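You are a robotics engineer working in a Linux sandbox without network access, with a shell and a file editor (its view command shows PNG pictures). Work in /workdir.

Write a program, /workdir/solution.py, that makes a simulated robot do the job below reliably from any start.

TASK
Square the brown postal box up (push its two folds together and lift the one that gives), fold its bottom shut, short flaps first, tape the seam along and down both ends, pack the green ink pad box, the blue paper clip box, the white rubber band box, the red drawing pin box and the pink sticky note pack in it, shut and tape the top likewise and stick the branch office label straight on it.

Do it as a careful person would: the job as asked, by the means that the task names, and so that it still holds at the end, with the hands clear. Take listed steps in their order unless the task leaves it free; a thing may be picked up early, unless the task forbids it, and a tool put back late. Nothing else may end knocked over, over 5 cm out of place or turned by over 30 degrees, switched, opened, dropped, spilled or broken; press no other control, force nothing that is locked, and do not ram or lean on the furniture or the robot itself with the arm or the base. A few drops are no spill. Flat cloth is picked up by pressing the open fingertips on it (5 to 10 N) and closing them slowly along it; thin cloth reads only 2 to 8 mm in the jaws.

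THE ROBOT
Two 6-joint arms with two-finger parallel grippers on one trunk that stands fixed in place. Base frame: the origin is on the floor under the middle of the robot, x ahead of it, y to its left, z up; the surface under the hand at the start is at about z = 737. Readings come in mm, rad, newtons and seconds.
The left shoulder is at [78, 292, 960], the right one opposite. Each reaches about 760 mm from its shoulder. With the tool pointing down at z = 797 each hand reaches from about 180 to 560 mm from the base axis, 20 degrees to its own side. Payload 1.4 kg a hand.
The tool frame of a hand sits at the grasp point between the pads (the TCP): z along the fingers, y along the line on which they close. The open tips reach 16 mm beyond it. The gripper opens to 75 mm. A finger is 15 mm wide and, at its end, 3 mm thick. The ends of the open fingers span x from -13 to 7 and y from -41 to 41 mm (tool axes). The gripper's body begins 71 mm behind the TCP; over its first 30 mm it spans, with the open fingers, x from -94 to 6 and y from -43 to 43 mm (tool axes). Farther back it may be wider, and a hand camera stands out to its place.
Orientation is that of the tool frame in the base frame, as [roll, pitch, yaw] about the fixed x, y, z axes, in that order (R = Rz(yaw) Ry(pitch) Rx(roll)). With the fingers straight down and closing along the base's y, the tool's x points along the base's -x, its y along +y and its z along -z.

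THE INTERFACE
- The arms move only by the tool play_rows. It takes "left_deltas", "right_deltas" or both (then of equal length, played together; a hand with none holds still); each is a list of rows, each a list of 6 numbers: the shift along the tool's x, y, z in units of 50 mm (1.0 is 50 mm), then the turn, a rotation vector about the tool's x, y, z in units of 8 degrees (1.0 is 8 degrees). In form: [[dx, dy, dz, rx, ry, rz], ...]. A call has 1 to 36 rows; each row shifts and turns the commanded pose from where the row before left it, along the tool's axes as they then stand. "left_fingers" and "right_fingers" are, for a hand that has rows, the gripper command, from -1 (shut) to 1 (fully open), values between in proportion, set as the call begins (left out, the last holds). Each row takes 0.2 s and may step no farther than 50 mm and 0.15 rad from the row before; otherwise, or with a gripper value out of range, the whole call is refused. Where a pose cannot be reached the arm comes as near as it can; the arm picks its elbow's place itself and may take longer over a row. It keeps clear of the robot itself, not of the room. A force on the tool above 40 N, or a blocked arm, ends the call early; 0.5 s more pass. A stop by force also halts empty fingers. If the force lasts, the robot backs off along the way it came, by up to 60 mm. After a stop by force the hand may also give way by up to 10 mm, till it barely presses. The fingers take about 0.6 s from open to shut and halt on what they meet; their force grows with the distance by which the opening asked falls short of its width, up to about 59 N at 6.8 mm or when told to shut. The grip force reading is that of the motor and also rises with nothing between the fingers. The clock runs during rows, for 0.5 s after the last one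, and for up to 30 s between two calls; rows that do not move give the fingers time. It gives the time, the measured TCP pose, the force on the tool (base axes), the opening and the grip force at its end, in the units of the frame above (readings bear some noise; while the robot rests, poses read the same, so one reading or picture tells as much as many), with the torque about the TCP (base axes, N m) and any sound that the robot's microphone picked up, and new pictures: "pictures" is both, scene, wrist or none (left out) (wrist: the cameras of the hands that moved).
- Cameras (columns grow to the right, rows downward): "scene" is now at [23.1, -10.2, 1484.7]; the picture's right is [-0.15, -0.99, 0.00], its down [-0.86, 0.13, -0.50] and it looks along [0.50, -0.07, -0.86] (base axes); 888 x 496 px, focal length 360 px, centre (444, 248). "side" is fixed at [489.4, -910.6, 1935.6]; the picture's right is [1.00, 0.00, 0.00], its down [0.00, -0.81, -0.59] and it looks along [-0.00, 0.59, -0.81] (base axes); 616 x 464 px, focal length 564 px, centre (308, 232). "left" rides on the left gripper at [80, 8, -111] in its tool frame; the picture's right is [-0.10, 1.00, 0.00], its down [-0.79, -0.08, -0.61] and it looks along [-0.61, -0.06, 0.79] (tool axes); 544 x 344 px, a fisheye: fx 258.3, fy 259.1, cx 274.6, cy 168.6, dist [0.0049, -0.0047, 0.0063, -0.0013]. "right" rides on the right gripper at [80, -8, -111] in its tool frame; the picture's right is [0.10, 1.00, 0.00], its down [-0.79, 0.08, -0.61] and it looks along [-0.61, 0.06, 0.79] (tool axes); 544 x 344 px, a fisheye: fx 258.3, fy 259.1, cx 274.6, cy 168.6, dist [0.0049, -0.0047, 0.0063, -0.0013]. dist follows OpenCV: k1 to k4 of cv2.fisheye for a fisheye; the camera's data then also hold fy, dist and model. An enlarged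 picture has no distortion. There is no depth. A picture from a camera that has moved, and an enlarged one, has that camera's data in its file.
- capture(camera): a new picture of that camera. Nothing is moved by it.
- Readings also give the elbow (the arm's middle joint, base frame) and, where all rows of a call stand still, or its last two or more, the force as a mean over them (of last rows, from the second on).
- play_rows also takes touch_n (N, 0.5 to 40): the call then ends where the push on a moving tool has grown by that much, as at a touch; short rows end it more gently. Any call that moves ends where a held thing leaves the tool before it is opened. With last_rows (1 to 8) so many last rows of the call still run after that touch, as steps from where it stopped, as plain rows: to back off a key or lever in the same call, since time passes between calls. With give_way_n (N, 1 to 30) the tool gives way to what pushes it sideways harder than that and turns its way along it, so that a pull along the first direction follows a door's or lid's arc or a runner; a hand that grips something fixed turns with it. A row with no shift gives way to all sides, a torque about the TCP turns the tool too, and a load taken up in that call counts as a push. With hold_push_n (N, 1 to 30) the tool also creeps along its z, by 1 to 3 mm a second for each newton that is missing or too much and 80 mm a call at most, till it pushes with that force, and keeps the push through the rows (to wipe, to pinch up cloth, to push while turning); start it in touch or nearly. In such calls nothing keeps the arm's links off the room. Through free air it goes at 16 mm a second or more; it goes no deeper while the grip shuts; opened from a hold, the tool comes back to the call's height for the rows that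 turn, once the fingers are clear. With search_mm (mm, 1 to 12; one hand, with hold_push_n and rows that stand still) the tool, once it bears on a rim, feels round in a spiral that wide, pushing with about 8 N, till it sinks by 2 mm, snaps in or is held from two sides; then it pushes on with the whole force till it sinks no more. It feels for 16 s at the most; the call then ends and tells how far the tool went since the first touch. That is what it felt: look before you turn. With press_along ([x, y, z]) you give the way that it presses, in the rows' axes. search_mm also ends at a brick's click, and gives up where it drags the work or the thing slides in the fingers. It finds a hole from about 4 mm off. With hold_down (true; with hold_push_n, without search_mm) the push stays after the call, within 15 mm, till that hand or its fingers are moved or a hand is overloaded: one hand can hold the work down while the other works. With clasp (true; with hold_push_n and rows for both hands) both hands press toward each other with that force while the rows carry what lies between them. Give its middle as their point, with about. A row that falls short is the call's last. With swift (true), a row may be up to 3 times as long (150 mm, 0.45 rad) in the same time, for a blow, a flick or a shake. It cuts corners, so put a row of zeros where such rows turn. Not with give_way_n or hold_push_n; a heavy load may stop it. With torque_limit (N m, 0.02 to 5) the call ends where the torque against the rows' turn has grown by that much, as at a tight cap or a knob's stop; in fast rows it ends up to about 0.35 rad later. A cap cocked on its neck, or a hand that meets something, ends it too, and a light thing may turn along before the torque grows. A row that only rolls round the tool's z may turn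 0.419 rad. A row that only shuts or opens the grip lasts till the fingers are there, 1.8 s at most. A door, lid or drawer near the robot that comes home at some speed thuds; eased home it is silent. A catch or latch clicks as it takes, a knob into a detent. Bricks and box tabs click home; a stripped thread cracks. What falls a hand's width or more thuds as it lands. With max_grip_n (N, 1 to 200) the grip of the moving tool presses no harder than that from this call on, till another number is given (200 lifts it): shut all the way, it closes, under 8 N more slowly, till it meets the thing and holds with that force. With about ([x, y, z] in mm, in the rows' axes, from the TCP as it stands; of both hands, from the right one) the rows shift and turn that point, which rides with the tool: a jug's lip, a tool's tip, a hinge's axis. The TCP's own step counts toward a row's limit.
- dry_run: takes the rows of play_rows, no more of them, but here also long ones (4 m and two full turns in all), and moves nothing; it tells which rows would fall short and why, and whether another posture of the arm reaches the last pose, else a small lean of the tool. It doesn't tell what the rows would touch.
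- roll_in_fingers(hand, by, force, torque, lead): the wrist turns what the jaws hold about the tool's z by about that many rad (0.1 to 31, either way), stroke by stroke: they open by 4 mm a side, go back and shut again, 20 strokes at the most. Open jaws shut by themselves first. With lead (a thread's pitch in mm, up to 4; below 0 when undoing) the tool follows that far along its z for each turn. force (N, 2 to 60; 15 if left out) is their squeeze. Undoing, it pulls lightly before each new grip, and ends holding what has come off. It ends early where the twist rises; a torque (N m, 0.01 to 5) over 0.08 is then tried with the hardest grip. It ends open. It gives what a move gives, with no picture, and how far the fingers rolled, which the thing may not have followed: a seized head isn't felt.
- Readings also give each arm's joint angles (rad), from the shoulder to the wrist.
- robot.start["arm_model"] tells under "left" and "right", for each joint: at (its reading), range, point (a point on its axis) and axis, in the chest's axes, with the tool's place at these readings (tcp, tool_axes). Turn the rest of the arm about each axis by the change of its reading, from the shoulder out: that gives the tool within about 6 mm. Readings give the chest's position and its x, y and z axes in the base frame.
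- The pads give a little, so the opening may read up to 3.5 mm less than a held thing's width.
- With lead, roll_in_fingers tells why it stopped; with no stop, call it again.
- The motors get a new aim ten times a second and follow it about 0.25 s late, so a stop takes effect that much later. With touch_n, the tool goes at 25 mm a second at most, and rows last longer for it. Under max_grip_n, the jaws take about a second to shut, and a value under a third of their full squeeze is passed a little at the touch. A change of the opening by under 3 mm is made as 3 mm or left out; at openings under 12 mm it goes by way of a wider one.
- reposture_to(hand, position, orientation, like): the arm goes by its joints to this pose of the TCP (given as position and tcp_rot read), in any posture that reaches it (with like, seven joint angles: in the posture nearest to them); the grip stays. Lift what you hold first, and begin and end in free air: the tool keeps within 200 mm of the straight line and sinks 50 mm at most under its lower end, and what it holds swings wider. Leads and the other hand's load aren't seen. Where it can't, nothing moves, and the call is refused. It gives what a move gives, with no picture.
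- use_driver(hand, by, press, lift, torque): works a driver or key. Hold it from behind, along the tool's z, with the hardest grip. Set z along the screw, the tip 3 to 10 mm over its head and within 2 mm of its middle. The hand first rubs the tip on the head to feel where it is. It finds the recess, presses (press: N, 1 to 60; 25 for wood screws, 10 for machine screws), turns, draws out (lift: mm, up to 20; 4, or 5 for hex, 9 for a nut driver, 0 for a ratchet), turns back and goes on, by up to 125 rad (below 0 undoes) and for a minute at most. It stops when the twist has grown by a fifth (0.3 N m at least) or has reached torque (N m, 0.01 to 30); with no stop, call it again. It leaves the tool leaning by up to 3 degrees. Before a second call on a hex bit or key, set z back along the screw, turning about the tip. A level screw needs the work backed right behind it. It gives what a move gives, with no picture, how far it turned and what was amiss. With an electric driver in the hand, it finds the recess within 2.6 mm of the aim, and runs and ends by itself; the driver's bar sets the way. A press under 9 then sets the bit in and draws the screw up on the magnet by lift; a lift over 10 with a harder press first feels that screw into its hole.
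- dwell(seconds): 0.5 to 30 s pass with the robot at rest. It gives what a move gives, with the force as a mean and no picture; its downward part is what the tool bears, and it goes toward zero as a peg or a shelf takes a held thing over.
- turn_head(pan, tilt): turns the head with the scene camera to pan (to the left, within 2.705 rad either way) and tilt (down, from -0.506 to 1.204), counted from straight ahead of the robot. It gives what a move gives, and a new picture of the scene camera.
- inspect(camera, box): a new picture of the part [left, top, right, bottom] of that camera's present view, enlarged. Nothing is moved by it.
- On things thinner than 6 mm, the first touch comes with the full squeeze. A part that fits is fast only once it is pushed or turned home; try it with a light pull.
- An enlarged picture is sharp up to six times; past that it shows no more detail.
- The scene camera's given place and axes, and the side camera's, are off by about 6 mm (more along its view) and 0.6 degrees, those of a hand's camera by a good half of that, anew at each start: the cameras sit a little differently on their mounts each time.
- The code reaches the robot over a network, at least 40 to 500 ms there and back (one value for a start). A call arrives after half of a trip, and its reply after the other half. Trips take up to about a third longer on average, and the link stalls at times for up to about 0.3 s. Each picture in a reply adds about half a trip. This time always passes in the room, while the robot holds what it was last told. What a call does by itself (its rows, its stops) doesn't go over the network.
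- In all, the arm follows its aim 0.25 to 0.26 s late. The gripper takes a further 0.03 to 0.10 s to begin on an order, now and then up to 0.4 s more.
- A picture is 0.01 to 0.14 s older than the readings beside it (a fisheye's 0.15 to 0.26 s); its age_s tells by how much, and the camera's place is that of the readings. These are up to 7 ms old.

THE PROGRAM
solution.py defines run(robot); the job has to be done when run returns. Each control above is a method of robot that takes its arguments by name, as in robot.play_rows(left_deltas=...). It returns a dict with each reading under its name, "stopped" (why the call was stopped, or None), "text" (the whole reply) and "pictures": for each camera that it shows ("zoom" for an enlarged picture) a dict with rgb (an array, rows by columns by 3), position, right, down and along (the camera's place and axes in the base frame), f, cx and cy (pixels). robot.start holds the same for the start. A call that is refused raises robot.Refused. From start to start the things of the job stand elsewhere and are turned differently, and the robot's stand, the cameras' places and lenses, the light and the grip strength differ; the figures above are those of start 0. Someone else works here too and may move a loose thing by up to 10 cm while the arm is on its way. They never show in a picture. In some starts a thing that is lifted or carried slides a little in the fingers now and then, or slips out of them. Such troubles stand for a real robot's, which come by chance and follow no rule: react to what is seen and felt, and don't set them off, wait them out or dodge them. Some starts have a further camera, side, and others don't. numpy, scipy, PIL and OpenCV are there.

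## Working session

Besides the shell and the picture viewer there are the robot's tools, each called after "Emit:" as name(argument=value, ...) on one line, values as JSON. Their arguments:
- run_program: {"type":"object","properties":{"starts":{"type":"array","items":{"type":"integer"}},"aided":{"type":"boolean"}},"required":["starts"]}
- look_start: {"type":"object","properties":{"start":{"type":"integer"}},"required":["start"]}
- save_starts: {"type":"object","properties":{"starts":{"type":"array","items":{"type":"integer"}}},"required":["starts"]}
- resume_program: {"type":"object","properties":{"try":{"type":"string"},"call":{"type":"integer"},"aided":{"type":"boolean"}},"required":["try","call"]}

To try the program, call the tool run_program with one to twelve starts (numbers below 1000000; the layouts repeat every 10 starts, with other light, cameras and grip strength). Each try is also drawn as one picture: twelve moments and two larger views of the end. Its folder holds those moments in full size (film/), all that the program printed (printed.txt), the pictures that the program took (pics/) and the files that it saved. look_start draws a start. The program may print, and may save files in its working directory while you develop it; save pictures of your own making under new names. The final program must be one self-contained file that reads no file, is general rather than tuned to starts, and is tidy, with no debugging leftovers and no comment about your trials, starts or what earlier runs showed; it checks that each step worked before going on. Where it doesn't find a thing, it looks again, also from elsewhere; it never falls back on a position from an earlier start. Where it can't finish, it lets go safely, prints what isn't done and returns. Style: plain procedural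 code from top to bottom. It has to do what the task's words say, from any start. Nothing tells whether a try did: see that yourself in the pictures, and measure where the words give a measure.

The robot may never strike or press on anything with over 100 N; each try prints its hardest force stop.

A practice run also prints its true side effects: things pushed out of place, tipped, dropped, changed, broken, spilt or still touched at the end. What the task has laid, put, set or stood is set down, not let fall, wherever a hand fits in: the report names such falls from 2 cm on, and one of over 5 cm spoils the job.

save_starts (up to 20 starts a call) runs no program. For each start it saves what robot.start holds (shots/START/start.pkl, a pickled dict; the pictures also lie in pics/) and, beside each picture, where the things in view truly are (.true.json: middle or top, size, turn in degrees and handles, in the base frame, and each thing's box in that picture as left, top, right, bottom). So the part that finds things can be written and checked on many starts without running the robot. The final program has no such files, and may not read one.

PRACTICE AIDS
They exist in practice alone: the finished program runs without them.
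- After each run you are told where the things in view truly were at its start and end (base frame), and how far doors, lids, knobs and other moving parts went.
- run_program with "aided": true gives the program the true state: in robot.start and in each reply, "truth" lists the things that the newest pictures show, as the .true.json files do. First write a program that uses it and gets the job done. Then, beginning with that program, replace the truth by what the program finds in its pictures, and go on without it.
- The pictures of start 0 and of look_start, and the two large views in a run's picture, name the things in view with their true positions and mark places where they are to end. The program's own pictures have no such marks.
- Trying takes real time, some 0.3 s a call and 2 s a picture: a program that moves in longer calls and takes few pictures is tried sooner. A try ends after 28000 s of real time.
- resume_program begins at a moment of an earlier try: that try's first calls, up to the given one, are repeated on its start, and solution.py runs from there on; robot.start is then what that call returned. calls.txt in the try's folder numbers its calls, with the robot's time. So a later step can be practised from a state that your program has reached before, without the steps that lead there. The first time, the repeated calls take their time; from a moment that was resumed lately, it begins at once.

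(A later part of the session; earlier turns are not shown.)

```bash
cd /workdir && ls && wc -l src/*.py
```

```text
__pycache__
build.py
dev.py
ed
exp.py
final.py
final_solution.py
full.py
job.py
l.sh
last.sh
lib.py
lint.py
lu.py
mock.py
mocks.sh
mont.py
off.py
old
outs.sh
pics
runs
s.sh
shots
solution.py
src
start0
sub.py
t.py
t1.py
t2.py
v
vf.py
wrapper.py
    93 src/00_basics.py
   108 src/10_arm.py
   146 src/20_motion.py
   155 src/30_plan.py
    90 src/40_camera.py
   112 src/45_survey.py
   114 src/50_fit.py
   285 src/55_things.py
   121 src/60_square.py
   227 src/62_carry.py
   213 src/64_fold.py
   255 src/70_tape.py
    83 src/75_pack.py
   118 src/80_label.py
   114 src/90_main.py
  2234 total
```

```bash
cd /workdir && cat src/70_tape.py
```

```text
# ---------------------------------------------------------------- taping

ROLLER = vec(141.5, -50.5, 29)
GUN_BALLS = np.array([(x, -17.7, 29, 20) for x in (-140, -110, -80, -45)] + [(122, -38, 29, 28)]
                     + [(36.5 + x, 8.5 + y, 29, 30) for x in (-20, 20) for y in (-20, 20)])
# The gun lies with its handle toward the robot and can only be taken with the camera over the handle.
# The wrist reaches round both ends of the box only with the camera toward the roller, so the gun is turned first.
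PLAIN_GRIP = Aim(vec(-52, -17.7, 26), pointing(0, 75), NIL, NIL, 60)
WORKING_GRIP = Aim(vec(-52, -17.7, 26), pointing(0, 88, 180), NIL, NIL, 60)


GUN_RIMS = np.array([face for centre, radius in ((HUB, 54), (ROLLER, 12)) for z in (5, 53) for face in ring(vec(*centre[:2], z), radius)]
                    + [np.array([(20, -43, 5), (141, -62, 5), (141, -62, 53), (20, -43, 53)])])


def gun_load(grip):
    return Load(GUN, grip, 4.3, (vec(8, -5, 29) - grip.p) @ grip.R, np.c_[(GUN_BALLS[:, :3] - grip.p) @ grip.R, GUN_BALLS[:, 3]])


def rolling(along, height, lean, force=NIL):
    """The gun's roller over the seam, from the middle of the box's top; the handle leans forward."""
    gun = axes(-X, -cos(lean) * Z - sin(lean) * Y)
    return Aim(vec(0, along, height), gun @ WORKING_GRIP.R, force, (ROLLER - WORKING_GRIP.p) @ WORKING_GRIP.R, 0)


PRESS, TAB = 4.5, 60
FIRST_END = [rolling(-142, -TAB, 0), rolling(-126, -TAB, 0), rolling(-125.5, -TAB, 0, PRESS * Y), rolling(-125.5, -8, 5, PRESS * Y)]
FIRST_HALF = [rolling(-126, -6, 5), rolling(-123, 10, 8), rolling(-108, 14, 10), rolling(-106, 12, 10, -6 * Z), rolling(10, 12, 5, -6 * Z)]
SECOND_HALF = [FIRST_HALF[-1], rolling(106, 12, 30, -6 * Z)]
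SECOND_END = [rolling(108, 14, 40), rolling(123, 10, 52), rolling(127, -6, 55), rolling(125.5, -8, 55, -PRESS * Y), rolling(125.5, -TAB, 55, -PRESS * Y)]
CUTTING = [rolling(130, -TAB, 30, -PRESS * Y), rolling(135, -TAB, 30), rolling(180, 25 - TAB, 25)]


def plan_taping(box):
    """The gun's stroke; the left hand first holds both flaps shut, then steadies the box from beside the seam."""
    top = box.place + vec(0, 0, middle(box) + 47.3, 0)

    def plan(stroke, holds):
        alone = rate(paths_on(top, {"right": stroke}), ("box", GUN.name), load=gun_load(WORKING_GRIP))
        if alone.ease < -4:
            return alone
        return easiest(rate(paths_on(top, {"left": [hold] * len(stroke), "right": stroke}), ("box", GUN.name), load=gun_load(WORKING_GRIP)) for hold in holds)

    first = plan(FIRST_END + FIRST_HALF, (Aim(vec(0, 78, 4), pointing(heading, dip), -21 * Z, TIP, 75)
                                          for heading, dip in by_preference((-95, -110, -80), (45, 35, 55))))
    second = plan(SECOND_HALF + SECOND_END + CUTTING, (Aim(vec(60, along, 4), pointing(heading, dip), -18 * Z, TIP, 0)
                                                       for along, heading, dip in by_preference((20, -20), (-150, -130, -170, -115), (35, 45, 25))))
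    return Plan(min(first.ease, second.ease), {}, (first.paths, second.paths))


def over(aim, height=60):
    return shifted(aim, height * Z)


def gun_room(place, *grips):
    """The room that the gun has at a place, and the hand in these grips on it."""
    balls = spot_on(place, GUN_BALLS[:, :3])
    room = min(room_round(balls, (GUN.name,), GUN_BALLS[:, 3] + 6), within_table(balls[3:]) + 30, 10)
    return min([room] + [plan_gun_grip(grip, place).ease if room > -4 else room - 20 for grip in grips])


def gun_rest():
    """A place near its own at which the gun lies turned for the working grip, out of the box's way."""
    home = S.gun_home

    def plan(x, y, spin):
        place = home + vec(0, 0, 0, spin)
        place[:3] += spot_on(home, PLAIN_GRIP.p + vec(x, y, 0)) - spot_on(place, PLAIN_GRIP.p)
        apart = norm(spot_on(place, GUN_BALLS[:, :3]) - S.home[:3]).min()
        return Plan(gun_room(place, PLAIN_GRIP, WORKING_GRIP) + apart / 40 - 5, {}, place)
    choices = itertools.product(range(-100, 161, 20), range(-140, 41, 20), range(0, 141, 10))
    return feasible(easiest(itertools.starmap(plan, choices), np.inf)).choice


def free_place(near):
    """A place for the gun in the hand, as near to this one as the other things now allow."""
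    places = [near + vec(x, y, 0, spin) for x, y, spin in by_preference(*[(0, 12, -12, 26, -26)] * 2, (0, 10, -10, 20, -20))]
    return easiest((Plan(gun_room(place, S.arm["right"].load.grip), {}, place) for place in places), enough=-3).choice


def check_feeder():
    """The label's feeder stands next to the gun; see whether it has been moved."""
    last = S.place[LABEL.name]
    place = find(LABEL, [S.view["right"], close_up("scene", last[:3], 240)], last[:3], 130)
    if place is not None:
        note(LABEL, place)


def reach_for(thing, hand, grip, back):
    """Take a hand to where its way to a grip on a thing begins, following the thing if it has been moved meanwhile."""
    expected = np.inf
    for _ in range(4):
        look_for(thing, hand)
        confirmed, expected = norm(S.place[thing.name] - expected) < 5, S.place[thing.name]
        if joints_for(hand, [aim_on(expected, grip)])[1][0] < -6:
            raise Failed(f"the {thing.name} now lies out of this grip's reach")
        views = look_from({hand: aim_on(expected, shifted(grip, back))})
        place, _, quality = fit(views, lambda _: np.array([thing.faces]), expected, vec(20, 20, 3, 10), 600)
        print("   stays", place - expected, "q %.2f" % quality)  # DEV
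        if confirmed or quality > 0.25 and norm(place - expected) < 7:
            return aim_on(expected, grip)
    raise Failed(f"the {thing.name} does not stay in its place")


def take_gun(grip):
    aim = reach_for(GUN, "right", grip, 70 * Z)
    check_feeder()
    if S.gun_home is None:
        S.gun_home = S.place[GUN.name]
    move({"right": [over(aim, 30), aim]}, mm=15)
    settle("right")
    fingers("right", 0, max_grip_n=200)
    print("   gun gap", gap("right"))  # DEV
    if not 16 < gap("right") < 27:
        move({"right": [aim, over(aim)]})
        raise Failed("the fingers missed the tape gun's handle")
    S.arm["right"].load = gun_load(grip)
    del S.solids[GUN.name]


def set_down(hand, place):
    """Lower what a hand holds on to a place just below, and leave it there."""
    thing, grip = S.arm[hand].load[:2]
    aim = opened(aim_on(place, grip), 0)
    move({hand: [over(aim, 12), aim]}, mm=8)
    S.arm[hand].load = None
    note(thing, place)
    move({hand: [aim, opened(aim, grip.gap)]}, rest=2)
    move({hand: [over(S.arm[hand].aim)]})


def put_back(hand):
    thing, grip = S.arm[hand].load[:2]
    place = free_place(S.place[GUN.name]) if thing is GUN else S.place[thing.name]
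    travel({hand: over(opened(aim_on(place, grip), 0), 70)}, pace=0.7)
    set_down(hand, place)


def plan_gun_grip(grip, *places):
    aims = [aim_on(place, grip) for place in places]
    plan = rate({"right": aims + [over(aim) for aim in aims]}, (GUN.name, "table"), grip, NOTHING)
    return plan._replace(ease=min(plan.ease, room_beside(S.solids["robot"][0], plan.paths) - 15))


def turn_gun(place):
    """Lift the gun a little, or over what is in the way, and lay it down at a place near by."""
    start, grip = S.place[GUN.name], S.arm["right"].load.grip
    lift = 15 if min(gun_room(start + (place - start) * share) for share in (0.25, 0.5, 0.75)) > -4 else 95
    move({"right": [over(S.arm["right"].aim, lift)]}, mm=8)
    move({"right": [over(opened(aim_on(place, grip), 0), lift)]}, mm=12, deg=5)
    set_down("right", place)


def put_gun_home():
    take_gun(easiest(plan_gun_grip(grip, S.place[GUN.name], S.gun_home) for grip in (PLAIN_GRIP, WORKING_GRIP)).choice)
    turn_gun(free_place(S.gun_home))
    look_for(GUN, "right")
    miss = S.place[GUN.name] - S.gun_home
    if norm(miss[:2]) > 45 or abs(wrap(miss[3])) > 26:
        raise Failed("the tape gun is not back in its place")


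TAPE_TINT = vec(0.17, -0.3, 0)


def bare_stretches():
    """Look along the seam and down both ends; returns how many of these three stretches are seen to lack tape."""
    top = S.box.place + vec(0, 0, middle(S.box) + 47.3, 0)
    views = look_at({hand: spot_on(top, -80 * SIDE[hand] * Y) for hand in HANDS}, 330, swings={"right": (65, 50, 30, 0)})
    stretches = [(Z, np.arange(-100, 101, 10)[:, None] * Y)] + [(end, 114 * end - np.arange(8, 30, 3)[:, None] * Z) for end in (Y, -Y)]
    bare = 0
    for normal, line in stretches:
        shares = []
        for view in views:
            points = spot_on(top, line[:, None] + vec(0, -45, 45)[:, None] * X)
            pixels = project(view, points)
            facing = unit(view.p - points[:, 0]) @ turn(Z, top[3]) @ normal
            seen = (sample(np.float32(~arm_mask(view)), pixels) > 0.9).all(1) & (facing > 0.25)
            colour = sample(tints(view), pixels) @ TAPE_TINT / dot(TAPE_TINT, TAPE_TINT)
            if seen.mean() > 0.5:
                shares.append((colour[:, 0] - colour[:, 1:].mean(1) > 0.4)[seen].mean())
                print("   tape", normal.astype(int), "%.1f %.1f" % (shares[-1], np.median(colour[:, 0] - colour[:, 1:].mean(1))), end="")  # DEV
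        bare += max(shares, default=1) < 0.8
    return bare


def seat_in_jaws(views, faces, leeway):
    """Fit what the right hand holds, given in the tool's frame. The last four values tell how it has slid and pivoted."""
    tool = feel("right", NIL)

    def held(seats):
        return tool.p + (faces @ turn(Y, -seats[:, 3:])[:, None] + seats[:, None, None, :3]) @ tool.R.T
    return fit(views, held, np.zeros(8), np.r_[np.zeros(4), leeway], 1500)


def reseated(aim, seat, most=20):
    """The aim that takes a held thing to the same place although it has slid and pivoted; the hand turns by most at the most."""
    return aim._replace(R=aim.R @ turn(Y, -np.clip(seat[3], -most, most)), at=turn(Y, seat[3]) @ aim.at + seat[:3])


def line_up(*halves):
    """The gun pivots a little in the jaws and the box sways under the left hand; see both, and bend the stroke to them."""
    expected = S.box.place + vec(0, 0, middle(S.box) - 47.3, 0)
    views = [close_up("scene", spot_on(expected, vec(0, -70, 130)), 170)]
    place = fit(views, carton(False, 90), np.r_[expected, 90 * (WALLS + FLAPS)], np.r_[12, 12, 1, 4, RIGID], 600).values[:4]
    sway = np.r_[place[:3] - turn(Z, place[3] - expected[3]) @ expected[:3], place[3] - expected[3]]
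    values, _, quality = seat_in_jaws(views, (GUN_RIMS - WORKING_GRIP.p) @ WORKING_GRIP.R, vec(10, 5, 5, 15))
    print("   line up", (place - expected), values[4:], "q %.2f" % quality)  # DEV
    return [[aim_on(sway, reseated(aim, values[4:] * (quality > 0.15), 6)) for aim in half["right"]] for half in halves]


def roll_along(stroke, hold):
    """Lead the roller through these aims against the left hand's hold; returns what was heard."""
    S.heard = ""
    move({"right": stroke, "left": resisting(hold, stroke)}, mm=7, deg=4)
    return S.heard


def lay_strip(first, second):
    """Roll one strip up the right end, along the seam and down the left end. Tells whether it was heard to stick all the way."""
    hold, brace = first["left"][0], second["left"][0]
    travel({"right": over(first["right"][0], 70), "left": over(hold, 70)}, pace=0.7)
    midway = level(S.box.place[3]) * 38 * (sin(S.box.angles[1]) - sin(S.box.angles[2]))  # between the flaps' edges
    move({"left": [shifted(hold, midway + rise * Z) for rise in (60, 30)] + [hold]}, mm=8)
    first, second = line_up(first, second)
    trace("held")  # DEV
    sounds = [roll_along(first[:len(FIRST_END)], hold), roll_along(first[len(FIRST_END):], hold)]
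    trace("half")  # DEV
    move({"left": [over(hold, 0), over(hold, 40)]})
    travel({"left": over(brace, 30)}, rest=0)
    move({"left": [over(brace, 0), brace]}, mm=10)
    sounds.append(roll_along(second[:-len(CUTTING)], brace))
    roll_along(second[-len(CUTTING):], brace)
    trace("taped")  # DEV
    move({"left": [over(brace, 0), over(brace, 40)]})
    return all("rip" in sound and "snap" not in sound for sound in sounds)


def tape_seam():
    if plan_gun_grip(WORKING_GRIP, S.place[GUN.name]).ease < -2:
        take_gun(PLAIN_GRIP)
        turn_gun(gun_rest())
    look_at_box(vec(0, 8, 8, 0, 0))
    bring_box(azimuth(S.home) + 55, plan_taping, enough=-1)
    halves, before = feasible(plan_taping(S.box)).choice, moved(S.box, S.box.place)
    take_gun(WORKING_GRIP)
    move({"right": [over(S.arm["right"].aim, 90)]}, mm=15)
    whole = lay_strip(*halves)
    note_box(angles=90 * (WALLS + FLAPS))
    travel({"left": resting("left")})
    put_back("right")
    look_at_box(vec(0, 6, 6, 0, 0), others=[before])
    if not whole or min(S.box.angles[1:3]) < 75 or bare_stretches():
        raise Failed("the tape does not hold the seam from end to end")
    note_box(angles=90 * (WALLS + FLAPS))
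```

```bash
cd /workdir && cat src/00_basics.py src/10_arm.py src/20_motion.py src/30_plan.py
```

```text
"""Squares up a flat postal box, shuts and tapes its bottom, packs it, shuts and tapes its top and labels it.

Lengths are in mm, angles in degrees and forces in N. Places are in the base frame unless told otherwise.
"""
import contextlib
import itertools
import re
from collections import namedtuple
from types import SimpleNamespace

import cv2
import numpy as np
from scipy.spatial.transform import Rotation

S = SimpleNamespace()  # all that is known about the robot and the room during a run


def trace(name): pass  # DEV
def troubled(): pass  # DEV
class Failed(Exception):
    """A step of the job did not work."""


class Strayed(Failed):
    """An arm has left its path without meeting anything."""


# ---------------------------------------------------------------- geometry

X, Y, Z = np.eye(3)
NIL = np.zeros(3)


def vec(*values):
    return np.array(values, float)


def cos(angle):
    return np.cos(np.radians(angle))


def sin(angle):
    return np.sin(np.radians(angle))


def atan2(y, x):
    return np.degrees(np.arctan2(y, x))


def wrap(angle, period=360):
    return (angle + period / 2) % period - period / 2


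def dot(a, b):
    return np.einsum("...i,...i", a, b)


def norm(v):
    return np.sqrt(dot(v, v))


def unit(v):
    return v / (norm(v)[..., None] + 1e-12)


def level(azimuth):
    """The horizontal unit vector with this azimuth."""
    return np.stack([cos(azimuth), sin(azimuth), np.zeros(np.shape(azimuth))], -1)


def azimuth(v):
    return atan2(v[..., 1], v[..., 0])


def turn(axis, angle=1.0):
    """The rotation by angle about a unit axis, or by a rotation vector alone."""
    return Rotation.from_rotvec(np.radians(axis * angle)).as_matrix()


def turn_vector(R):
    return np.degrees(Rotation.from_matrix(R).as_rotvec())


def axes(z, x):
    """The frame with this z axis whose x axis is as near to x as it can be."""
    z = unit(z)
    x = unit(x - z * (x @ z))
    return np.stack([x, np.cross(z, x), z], -1)


def pointing(heading, dip, roll=0):
    """A tool's axes with the fingers along a heading and dip; the camera is underneath, or rolled toward the left."""
    return turn(Z, heading) @ turn(Y, 90 + dip) @ turn(Z, roll)
# ---------------------------------------------------------------- the arms

HANDS = ("left", "right")
SIDE = {"left": -1, "right": 1}
SHOULDER = {"left": vec(60, 300, 960), "right": vec(60, -300, 960)}
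UPPER_ARM, FOREARM, WRIST_LINK, ELBOW_BEND = 264, 252.2, 74, 13.76
WRIST_TO_TCP = vec(44, 0, 166.3)
JOINT_MIN, JOINT_MAX = vec(-148, -88, 24, -88, 10, -118), vec(173, 118, 172, 88, 170, 118)
SOFTNESS = np.degrees(1 / vec(80, 80, 80, 10, 10, 10))  # lag of each motor, degrees per N m
FRICTION = vec(0.3, 1.0, 0.82, 0.5, 0.68, 0.54)  # lag of each motor while it moves
FLEX = vec(0.04, 0.05, 0.03, 0.4, 0.7, 0.7)  # give between motor and link, degrees per N m
PLAY = vec(0.16, 0.08, 0.02, 0.09, 0.08, 0.09)  # by how much a link trails its motor
SLACK = vec(0, 0, 0, 0.12, 0.03, 0.03)  # by how much the least weight shifts a link
# The errors that differ from run to run, by rows: joint offsets, the camera's seat and the arm's foot (shift, turn).
NO_ERROR = np.zeros((3, 6))
USUAL_ERROR = np.array([[0] * 6, [0] * 6, [0, 0, 0, 0.15, -0.7, 0]])
ERROR_SPREAD = np.array([[0.6, 0.4, 0.7, 2.5, 2.5, 3.5], [3.5, 3.5, 3.5, 0.3, 0.3, 0.3], [5, 4, 3, 0.25, 0.3, 0.1]])
TIP = vec(0, 0, 16)

# The tool point `at` is to be at p, with the tool's axes R, and to push with `force`; the fingers go to `gap` on the way.
Aim = namedtuple("Aim", "p R force at gap", defaults=(NIL, TIP, None))


def shifted(aim, by):
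    """The aim moved by a vector, without its push."""
    return aim._replace(p=aim.p + by, force=NIL)


def pushing(aim, force):
    return aim._replace(force=force)


def opened(aim, gap):
    return aim._replace(gap=gap)


def footing(hand, error):
    """Where the arm's first joint is and how it is turned; with its own errors unless others are given."""
    foot = (S.arm[hand].error if error is None else error)[2]
    return SHOULDER[hand] + foot[:3], turn(foot[3:])


def posture(hand, q, error=None):
    """Forward kinematics: the TCP, the tool's axes, and each joint's pivot and axis."""
    side, (foot, tilt) = SIDE[hand], footing(hand, error)
    out, across, up = level(side * q[..., 0]) @ tilt.T, level(side * q[..., 0] + 90) @ tilt.T, tilt @ Z
    pitch = np.cumsum(q[..., 1:4], -1) - vec(0, ELBOW_BEND, 0)
    links = [sin(pitch[..., i, None]) * out + cos(pitch[..., i, None]) * up for i in range(3)]
    shoulder = foot + 20 * out
    elbow = shoulder + UPPER_ARM * links[0]
    wrist = elbow + FOREARM * links[1]
    knuckle = wrist + WRIST_LINK * links[2]
    hinge = np.cross(across, links[2])
    swing, roll = side * (q[..., 4, None] - 90), side * q[..., 5, None]
    z = cos(swing) * links[2] - sin(swing) * across
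    x = cos(roll) * hinge + sin(roll) * np.cross(z, hinge)
    R = np.stack([x, np.cross(z, x), z], -1)
    pivots = np.stack([shoulder - 20 * out, shoulder, elbow, wrist, knuckle, knuckle], -2)
    joint_axes = np.stack([side * up + 0 * z, across, across, across, side * hinge, side * z], -2)
    return SimpleNamespace(p=knuckle + R @ WRIST_TO_TCP, R=R, pivots=pivots, axes=joint_axes)


def joints_at(hand, tcp, R, error=None):
    """Inverse kinematics: the joint angles for poses of the tool, and how far each is within the arm's range."""
    side, (foot, tilt) = SIDE[hand], footing(hand, error)
    knuckle = (tcp - R @ WRIST_TO_TCP - foot) @ tilt
    heading = azimuth(knuckle)
    out, across = level(heading), level(heading + 90)
    x, z = R[..., 0] @ tilt, R[..., 2] @ tilt
    link = unit(z - across * dot(z, across)[..., None])
    span = knuckle - WRIST_LINK * link - 20 * out
    bend = np.degrees(np.arccos(np.clip((dot(span, span) - UPPER_ARM**2 - FOREARM**2) / (2 * UPPER_ARM * FOREARM), -1, 1)))
    q2 = 90 - atan2(span[..., 2], dot(span, out)) - atan2(FOREARM * sin(bend), UPPER_ARM + FOREARM * cos(bend))
    q3 = bend + ELBOW_BEND
    q4 = wrap(90 - q2 - q3 - atan2(link[..., 2], dot(link, out)))
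    hinge = np.cross(across, link)
    swing = atan2(-dot(z, across), dot(z, link))
    roll = atan2(dot(np.cross(hinge, x), z), dot(hinge, x))
    q = np.stack([side * heading, q2, q3, q4, 90 + side * swing, side * roll], -1)
    return q, np.minimum(np.minimum(q - JOINT_MIN, JOINT_MAX - q).min(-1), (512 - norm(span)) / 2)


def joints_for(hand, aims, error=None):
    return joints_at(hand, np.array([aim.p - aim.R @ aim.at for aim in aims]), np.array([aim.R for aim in aims]), error)


def torques(arm, point, force):
    """What a force at a point does to each joint, in N m."""
    return dot(arm.axes, np.cross(point[..., None, :] - arm.pivots, force[..., None, :])) / 1000


def weight_torques(arm):
    """What the arm's own weight does to each joint."""
    pivots = np.moveaxis(arm.pivots, -2, 0)
    parts = [((pivots[i] + pivots[i + 1]) / 2, weight, i) for i, weight in ((1, 12), (2, 9), (3, 4.5), (4, 4))]
    parts.append((arm.p + arm.R @ vec(-32, 0, -90), 6, 5))
    return sum(torques(arm, point, -weight * Z) * (np.arange(6) <= last) for point, weight, last in parts)


def sag(hand, q, heading, effort):
    """By how much the links stand beyond their motors, which last moved along heading and exert effort on the work."""
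    torque = weight_torques(posture(hand, q)) - effort
    return FLEX * torque + SLACK * np.tanh(torque / 0.05) - PLAY * np.clip(heading, -1, 1)


def load_torques(hand, arm):
    load = S.arm[hand].load
    return torques(arm, arm.p + arm.R @ load.centre, load.weight * Z) if load else np.zeros(6)
# ---------------------------------------------------------------- moving and feeling

# What a hand carries and by which grip: its weight and, in the tool's frame, its centre and the balls that cover it.
Load = namedtuple("Load", "thing grip weight centre balls")
NOTHING = Load(None, None, 0, NIL, np.zeros((0, 4)))


def read_pose(hand):
    return vec(*S.reply[hand + "_position"]), Rotation.from_euler("xyz", S.reply[hand + "_tcp_rot"]).as_matrix()


def read_joints(hand):
    return joints_for(hand, [Aim(*read_pose(hand), at=NIL)], NO_ERROR)[0][0]


def gap(hand):
    return S.reply[hand + "_finger_gap"]


def true_joints(hand, effort=0):
    arm, q = S.arm[hand], read_joints(hand)
    return q + arm.error[0] + sag(hand, q, arm.heading, effort + load_torques(hand, posture(hand, q)))


def take_over(hand):
    """Carry on from where the arm stands, whatever it was meant to do."""
    arm = S.arm[hand]
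    arm.q = true_joints(hand)
    now = posture(hand, arm.q)
    arm.aim = Aim(now.p, now.R, at=NIL)


def feel(hand, at=None):
    """Where the tool truly is and with what force it pushes, from the lag of its motors."""
    arm = S.arm[hand]
    at = arm.aim.at if at is None else at
    now = posture(hand, true_joints(hand))
    lag = joints_for(hand, [arm.sent], NO_ERROR)[0][0] - read_joints(hand)
    lag -= 0.8 * FRICTION * arm.heading.clip(-1, 1) + SOFTNESS * load_torques(hand, now)
    levers = torques(now, now.p + now.R @ at, np.eye(3)).T
    rows = np.vstack([levers * (SOFTNESS / FRICTION)[:, None], np.eye(3) / 20])
    force = np.linalg.lstsq(rows, np.r_[lag / FRICTION, NIL], rcond=None)[0]
    now = posture(hand, true_joints(hand, levers @ force))
    return Aim(now.p + now.R @ at, now.R, force, at)


def gone_slack(hand):
    """Whether the motors bear next to nothing although they have been told to push."""
    borne = norm(vec(*S.reply[hand + "_force"]))
    return borne < 5 and min(norm(S.arm[hand].aim.force), norm(feel(hand).force)) > borne + 9


def blend(a, b, count):
    """Even steps from the aim a to the aim b."""
    swing = turn_vector(a.R.T @ b.R)
    return [Aim(a.p + (b.p - a.p) * s, a.R @ turn(swing, s), a.force + (b.force - a.force) * s, a.at + (b.at - a.at) * s, b.gap)
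            for s in np.arange(1, count + 1) / count]


def step_count(a, b, mm, deg):
    shift = norm(b.p - a.p - a.R @ (b.at - a.at))
    return int(np.ceil(max(shift / mm, norm(turn_vector(a.R.T @ b.R)) / deg, norm(b.force - a.force) / 4, 1e-6)))


def commands(hand, aims):
    """The poses to ask for so that the soft arm truly follows the aims and pushes as they say."""
    arm = S.arm[hand]
    q = joints_for(hand, aims)[0]
    headings = []
    for step in np.diff(q, axis=0, prepend=[arm.q]):
        arm.heading = arm.heading + (np.sign(step) - arm.heading) * np.minimum(1, abs(step) / 0.4)
        headings.append(arm.heading)
    arm.q, arm.aim = q[-1], aims[-1]
    poses = posture(hand, q)
    effort = torques(poses, np.array([a.p for a in aims]), np.array([a.force for a in aims])) + load_torques(hand, poses)
    q = q - arm.error[0] - sag(hand, q, headings, effort) + FRICTION * headings + SOFTNESS * effort
    poses = posture(hand, np.clip(q, JOINT_MIN, JOINT_MAX), NO_ERROR)
    return [Aim(p, R, at=NIL) for p, R in zip(poses.p, poses.R)]


def play(paths, **options):
    """Send one aim a row for each hand in paths; the fingers are set as the first row begins."""
    rows, sources = {hand: [] for hand in paths}, []
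    for index, goals in enumerate(zip(*[commands(hand, aims) for hand, aims in paths.items()])):
        count = max(step_count(S.arm[hand].sent, goal, 49, 8.4) for hand, goal in zip(paths, goals))
        sources += [index] * count
        for hand, goal in zip(paths, goals):
            for pose in blend(S.arm[hand].sent, goal, count):
                last, S.arm[hand].sent = S.arm[hand].sent, pose
                rows[hand].append(np.r_[(pose.p - last.p) @ last.R / 50, turn_vector(last.R.T @ pose.R) / 8].tolist())
    for hand, aims in paths.items():
        if aims[-1].gap is not None:
            S.arm[hand].gap = aims[-1].gap
            options[hand + "_fingers"] = float(aims[-1].gap / 37.5 - 1)
    for first in range(0, len(sources), 36):
        S.reply = S.robot.play_rows(**{hand + "_deltas": rows[hand][first:first + 36] for hand in rows}, **options)
        S.heard += str(S.reply.get("heard") or "")
        stopped, meant = S.reply["stopped"], {hand: S.arm[hand].aim for hand in HANDS}
        lost = [hand for hand in HANDS if stopped or hand + " hand out of reach" in S.reply["text"] or gone_slack(hand)]
        for hand in lost:
            S.arm[hand].sent = Aim(*read_pose(hand), at=NIL)
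            if not (stopped and hand in paths):  # a stop resets the commanded pose by itself
                with contextlib.suppress(S.robot.Refused):
                    S.reply = S.robot.reposture_to(hand=hand, position=S.reply[hand + "_position"], orientation=S.reply[hand + "_tcp_rot"])
            take_over(hand)
        slip = re.search(r"row (\d+) \((\w+) hand\): the held thing left", stopped or "")
        if slip and not S.arm[slip[2]].load:  # a flap has merely come loose between the jaws
            whole = {hand: paths.get(hand, [meant[hand]] * (sources[-1] + 1)) for hand in HANDS}
            return play(part(whole, sources[min(first + int(slip[1]), len(sources)) - 1]), **options)
        if lost:
            raise Failed(stopped) if stopped else Strayed("an arm did not follow its aim")


def move(paths, mm=25, deg=6, rest=1, **options):
    """Go straight through lists of aims, one for each hand; the hands pass their n-th aims together."""
    last, calls = {hand: S.arm[hand].aim for hand in paths}, []
    for index in range(max(map(len, paths.values()))):
        goals = {hand: aims[min(index, len(aims) - 1)] for hand, aims in paths.items()}
        count = max(step_count(last[hand], goals[hand], mm, deg) for hand in paths)
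        if not calls or any(goals[hand].gap != last[hand].gap for hand in paths):
            calls.append({hand: [] for hand in paths})
        for hand in paths:
            calls[-1][hand] += blend(last[hand], goals[hand], count)
        last = goals
    for call in calls:
        play({hand: aims + aims[-1:] * rest for hand, aims in call.items()}, **options)


def fingers(hand, opening, rows=3, **options):
    play({hand: [opened(S.arm[hand].aim, opening)] * rows}, **options)


def settle(*hands, within=1.2):
    """Nudge joints that friction has left short, till the free tools are where they are meant to be."""
    for _ in range(3):
        astray = []
        for hand in hands:
            arm, q = S.arm[hand], true_joints(hand)
            if norm(posture(hand, q).p - posture(hand, arm.q).p) > within:
                short = arm.q - q
                lead = np.sign(short) * np.maximum(np.sign(short) * (arm.heading + short / FRICTION), 0.7)
                arm.heading = np.where(abs(short) > 0.07, np.clip(lead, -2.5, 2.5), arm.heading)
                astray.append(hand)
        if not astray:
            return
        play({hand: [S.arm[hand].aim] * 2 for hand in astray})
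# ---------------------------------------------------------------- keeping clear of things

Solid = namedtuple("Solid", "centre R half")
# Balls (x, y, z, radius) that cover the gripper's body and camera, and one finger from its pad outward.
HAND_BALLS = np.array([(x, y, -86, 27) for x in (-16, -72) for y in (-21, 21)]
                      + [(-44, 0, -122, 34), (10, 0, -126, 15), (38, 0, -126, 15), (64, 0, -126, 15), (89, 0, -123, 24)], float)
FINGER_BALLS = np.array([(3, 2, 12, 4.5), (-9, 2, 12, 4.5), (-2, 4, -8, 9), (-22, 4, -8, 8), (-4, 6, -32, 11), (-24, 6, -32, 11),
                         (-44, 5, -32, 9), (-6, 8, -58, 13), (-36, 8, -58, 13), (-68, 6, -58, 11)])


def cover(hand, q, gaps=None, load=None):
    """Balls that cover the arm, from its foot out to its load: their centres for each row of q, and their radii."""
    poses, load = posture(hand, q), load or S.arm[hand].load
    line = poses.pivots - 190 * Z * (np.arange(6) == 0)[:, None]
    centres, radii = [], []
    for joint, (count, radius) in enumerate(((3, 52), (4, 48), (5, 40), (2, 36))):
        along = np.arange(1, count + 1)[:, None] / count
        centres.append(line[:, joint, None] * (1 - along) + line[:, joint + 1, None] * along)
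        radii += [radius] * count
    half_gaps = np.array([S.arm[hand].gap if gap is None else gap for gap in gaps or [None]])[:, None, None] / 2
    for balls, side in [(HAND_BALLS, 0), (FINGER_BALLS, 1), (FINGER_BALLS * vec(1, -1, 1, 1), -1)] + ([(load.balls, 0)] if load else []):
        centres.append(poses.p[:, None] + (balls[:, :3] + side * half_gaps * Y) @ poses.R.transpose(0, 2, 1))
        radii += list(balls[:, 3])
    return np.concatenate(centres, 1), np.array(radii)


def distance(solid, points):
    beyond = abs((points - solid.centre) @ solid.R) - solid.half
    return norm(np.maximum(beyond, 0)) + np.minimum(np.maximum(np.maximum(beyond[..., 0], beyond[..., 1]), beyond[..., 2]), 0)


def room_round(points, ignored, radii=0):
    """The least room between balls and the things in the room."""
    centre, R, half = map(np.array, zip(*[solid for name in S.solids if name not in ignored for solid in S.solids[name]]))
    gaps = distance(Solid(centre[:, None], R, half[:, None]), points.reshape(-1, 3)).min(0)
    return (gaps.reshape(points.shape[:-1]) - radii).min(-1)


def between(a, a_radii, b, b_radii):
    """The room between two sets of balls, row by row."""
    squares = dot(a, a)[:, :, None] + dot(b, b)[:, None] - 2 * a @ b.transpose(0, 2, 1)
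    return (np.sqrt(abs(squares)) - a_radii[:, None] - b_radii).min((1, 2))


def clearance(covers, touching=(), moving=HANDS):
    """The least room around the moving arms for each row of their covers."""
    room = [between(*covers["left"], *covers["right"]) - 15] if len(covers) == 2 else []
    for centres, radii in [covers[hand] for hand in covers if hand in moving]:
        room.append(between(centres[:, :10], radii[:10], centres[:, 14:], radii[14:]))
        centres, radii = centres[:, 4:], radii[4:]
        room.append(room_round(centres, touching, radii))
        room.append((centres[..., 2] - radii - S.table)[:, radii > (9 if "table" in touching else 0)].min(1))
    return np.min(np.broadcast_arrays(*room), 0)


# Lists of aims by hand, and how easily the arms follow them: the least of their spare range (degrees) and room (mm).
Plan = namedtuple("Plan", "ease paths choice", defaults=(None,))


def rate(paths, touching=(), choice=None, load=None):
    """The plan for these paths; load is what the right hand will carry by then."""
    covers, spare = {}, np.inf
    for hand, aims in paths.items():
        q, margin = joints_for(hand, aims)
        if margin.min() < -15:
            return Plan(margin.min(), paths, choice)
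        asked = q + SOFTNESS * torques(posture(hand, q), np.array([aim.p for aim in aims]), np.array([aim.force for aim in aims]))
        spare = min(spare, margin.min(), (asked - JOINT_MIN).min() + 4, (JOINT_MAX - asked).min() + 4)
        covers[hand] = cover(hand, q, [aim.gap for aim in aims], load if hand == "right" else None)
    return Plan(min(spare, clearance(covers, touching).min()), paths, choice)


def easiest(plans, enough=10):
    """The first of the plans that is easy enough, else the easiest one."""
    best = Plan(-np.inf, {})
    for plan in plans:
        best = plan if plan.ease > best.ease else best
        if best.ease >= enough:
            break
    return best


def both(plan_for):
    """One plan out of those for either hand."""
    left, right = map(plan_for, HANDS)
    return Plan(min(left.ease, right.ease), {**left.paths, **right.paths}, right.choice)


def feasible(plan):
    print("   ease", repr(plan.ease) if hasattr(plan.ease, "why") else "%.0f" % plan.ease) if plan.ease < 5 else None  # DEV
    if plan.ease < -4:
        raise Failed("the arms have no room or reach for the next move")
    return plan


def part(paths, first, end=None):
    return {hand: aims[first:end] for hand, aims in paths.items()}


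def starts(paths):
    return {hand: aims[0] for hand, aims in paths.items()}


def by_preference(*ranges):
    """All combinations of the values, those with early values first."""
    picks = sorted(itertools.product(*[range(len(values)) for values in ranges]), key=lambda pick: sum(i * i for i in pick))
    return [tuple(values[i] for values, i in zip(ranges, pick)) for pick in picks]


PACE = vec(4.5, 5, 6, 7, 7, 8)  # how far each joint goes in one row of a free move


def free_way(goals, pace):
    """The hands' aims, row by row, on their way through free air to their goals, round whatever is in the way."""
    start = np.array([S.arm[hand].q for hand in HANDS])
    end = np.array([joints_for(hand, [goals[hand]])[0][0] if hand in goals else S.arm[hand].q for hand in HANDS])
    moving = np.array([[hand in goals] for hand in HANDS])

    def rows_of(stops):
        legs = [np.linspace(a, b, int(np.ceil((abs(b - a) / PACE).max() / pace)) + 1)[1:] for a, b in zip(stops, stops[1:])]
        return np.concatenate([[stops[0]]] + legs)

    def shortfall(rows):
        rows = np.insert(rows, np.arange(1, len(rows)), (rows[1:] + rows[:-1]) / 2, 0)
        room = clearance({hand: cover(hand, rows[:, i], [goals.get(hand, S.arm[hand].aim).gap]) for i, hand in enumerate(HANDS)}, moving=goals)
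        ramp = 2.0 * np.arange(len(rows)) - 2
        return (np.minimum(22, np.minimum(room[0] + ramp, room[-1] + ramp[::-1])) - room).max()

    random = np.random.default_rng(0)
    routes = [[start, end]]
    for spread in np.linspace(3, 35, 500):
        shares = np.sort(random.uniform(-0.2, 1.2, (2, 2, 1)), 0).clip(0, 1)[:random.integers(1, 3)]
        detours = start + (end - start) * shares + moving * spread * (random.normal(size=(len(shares), 2, 6)) * 0.6 - vec(0, 0.7, 0.3, 0, 0, 0))
        routes.append([start, *np.where(moving, np.clip(detours, JOINT_MIN + 8, JOINT_MAX - 8), start), end])
    best, least = None, np.inf
    for rows in sorted(map(rows_of, routes), key=len):
        value = shortfall(rows)
        if value < least:
            best, least = rows, value
        if value <= 0:
            break
    if least > 15:
        raise Failed("there is no free way for the arms")
    poses = {hand: posture(hand, best[1:-1, HANDS.index(hand)]) for hand in goals}
    return {hand: [Aim(p, R, at=NIL) for p, R in zip(poses[hand].p, poses[hand].R)] + [goals[hand]] for hand in goals}


def travel(goals, rest=1, pace=1.0, **options):
    """Take the hands through free air to their goals."""
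    for attempts_left in (2, 1, 0):
        try:
            return play({hand: aims + aims[-1:] * rest for hand, aims in free_way(goals, pace).items()}, **options)
        except Strayed:
            if not attempts_left:
                raise
```

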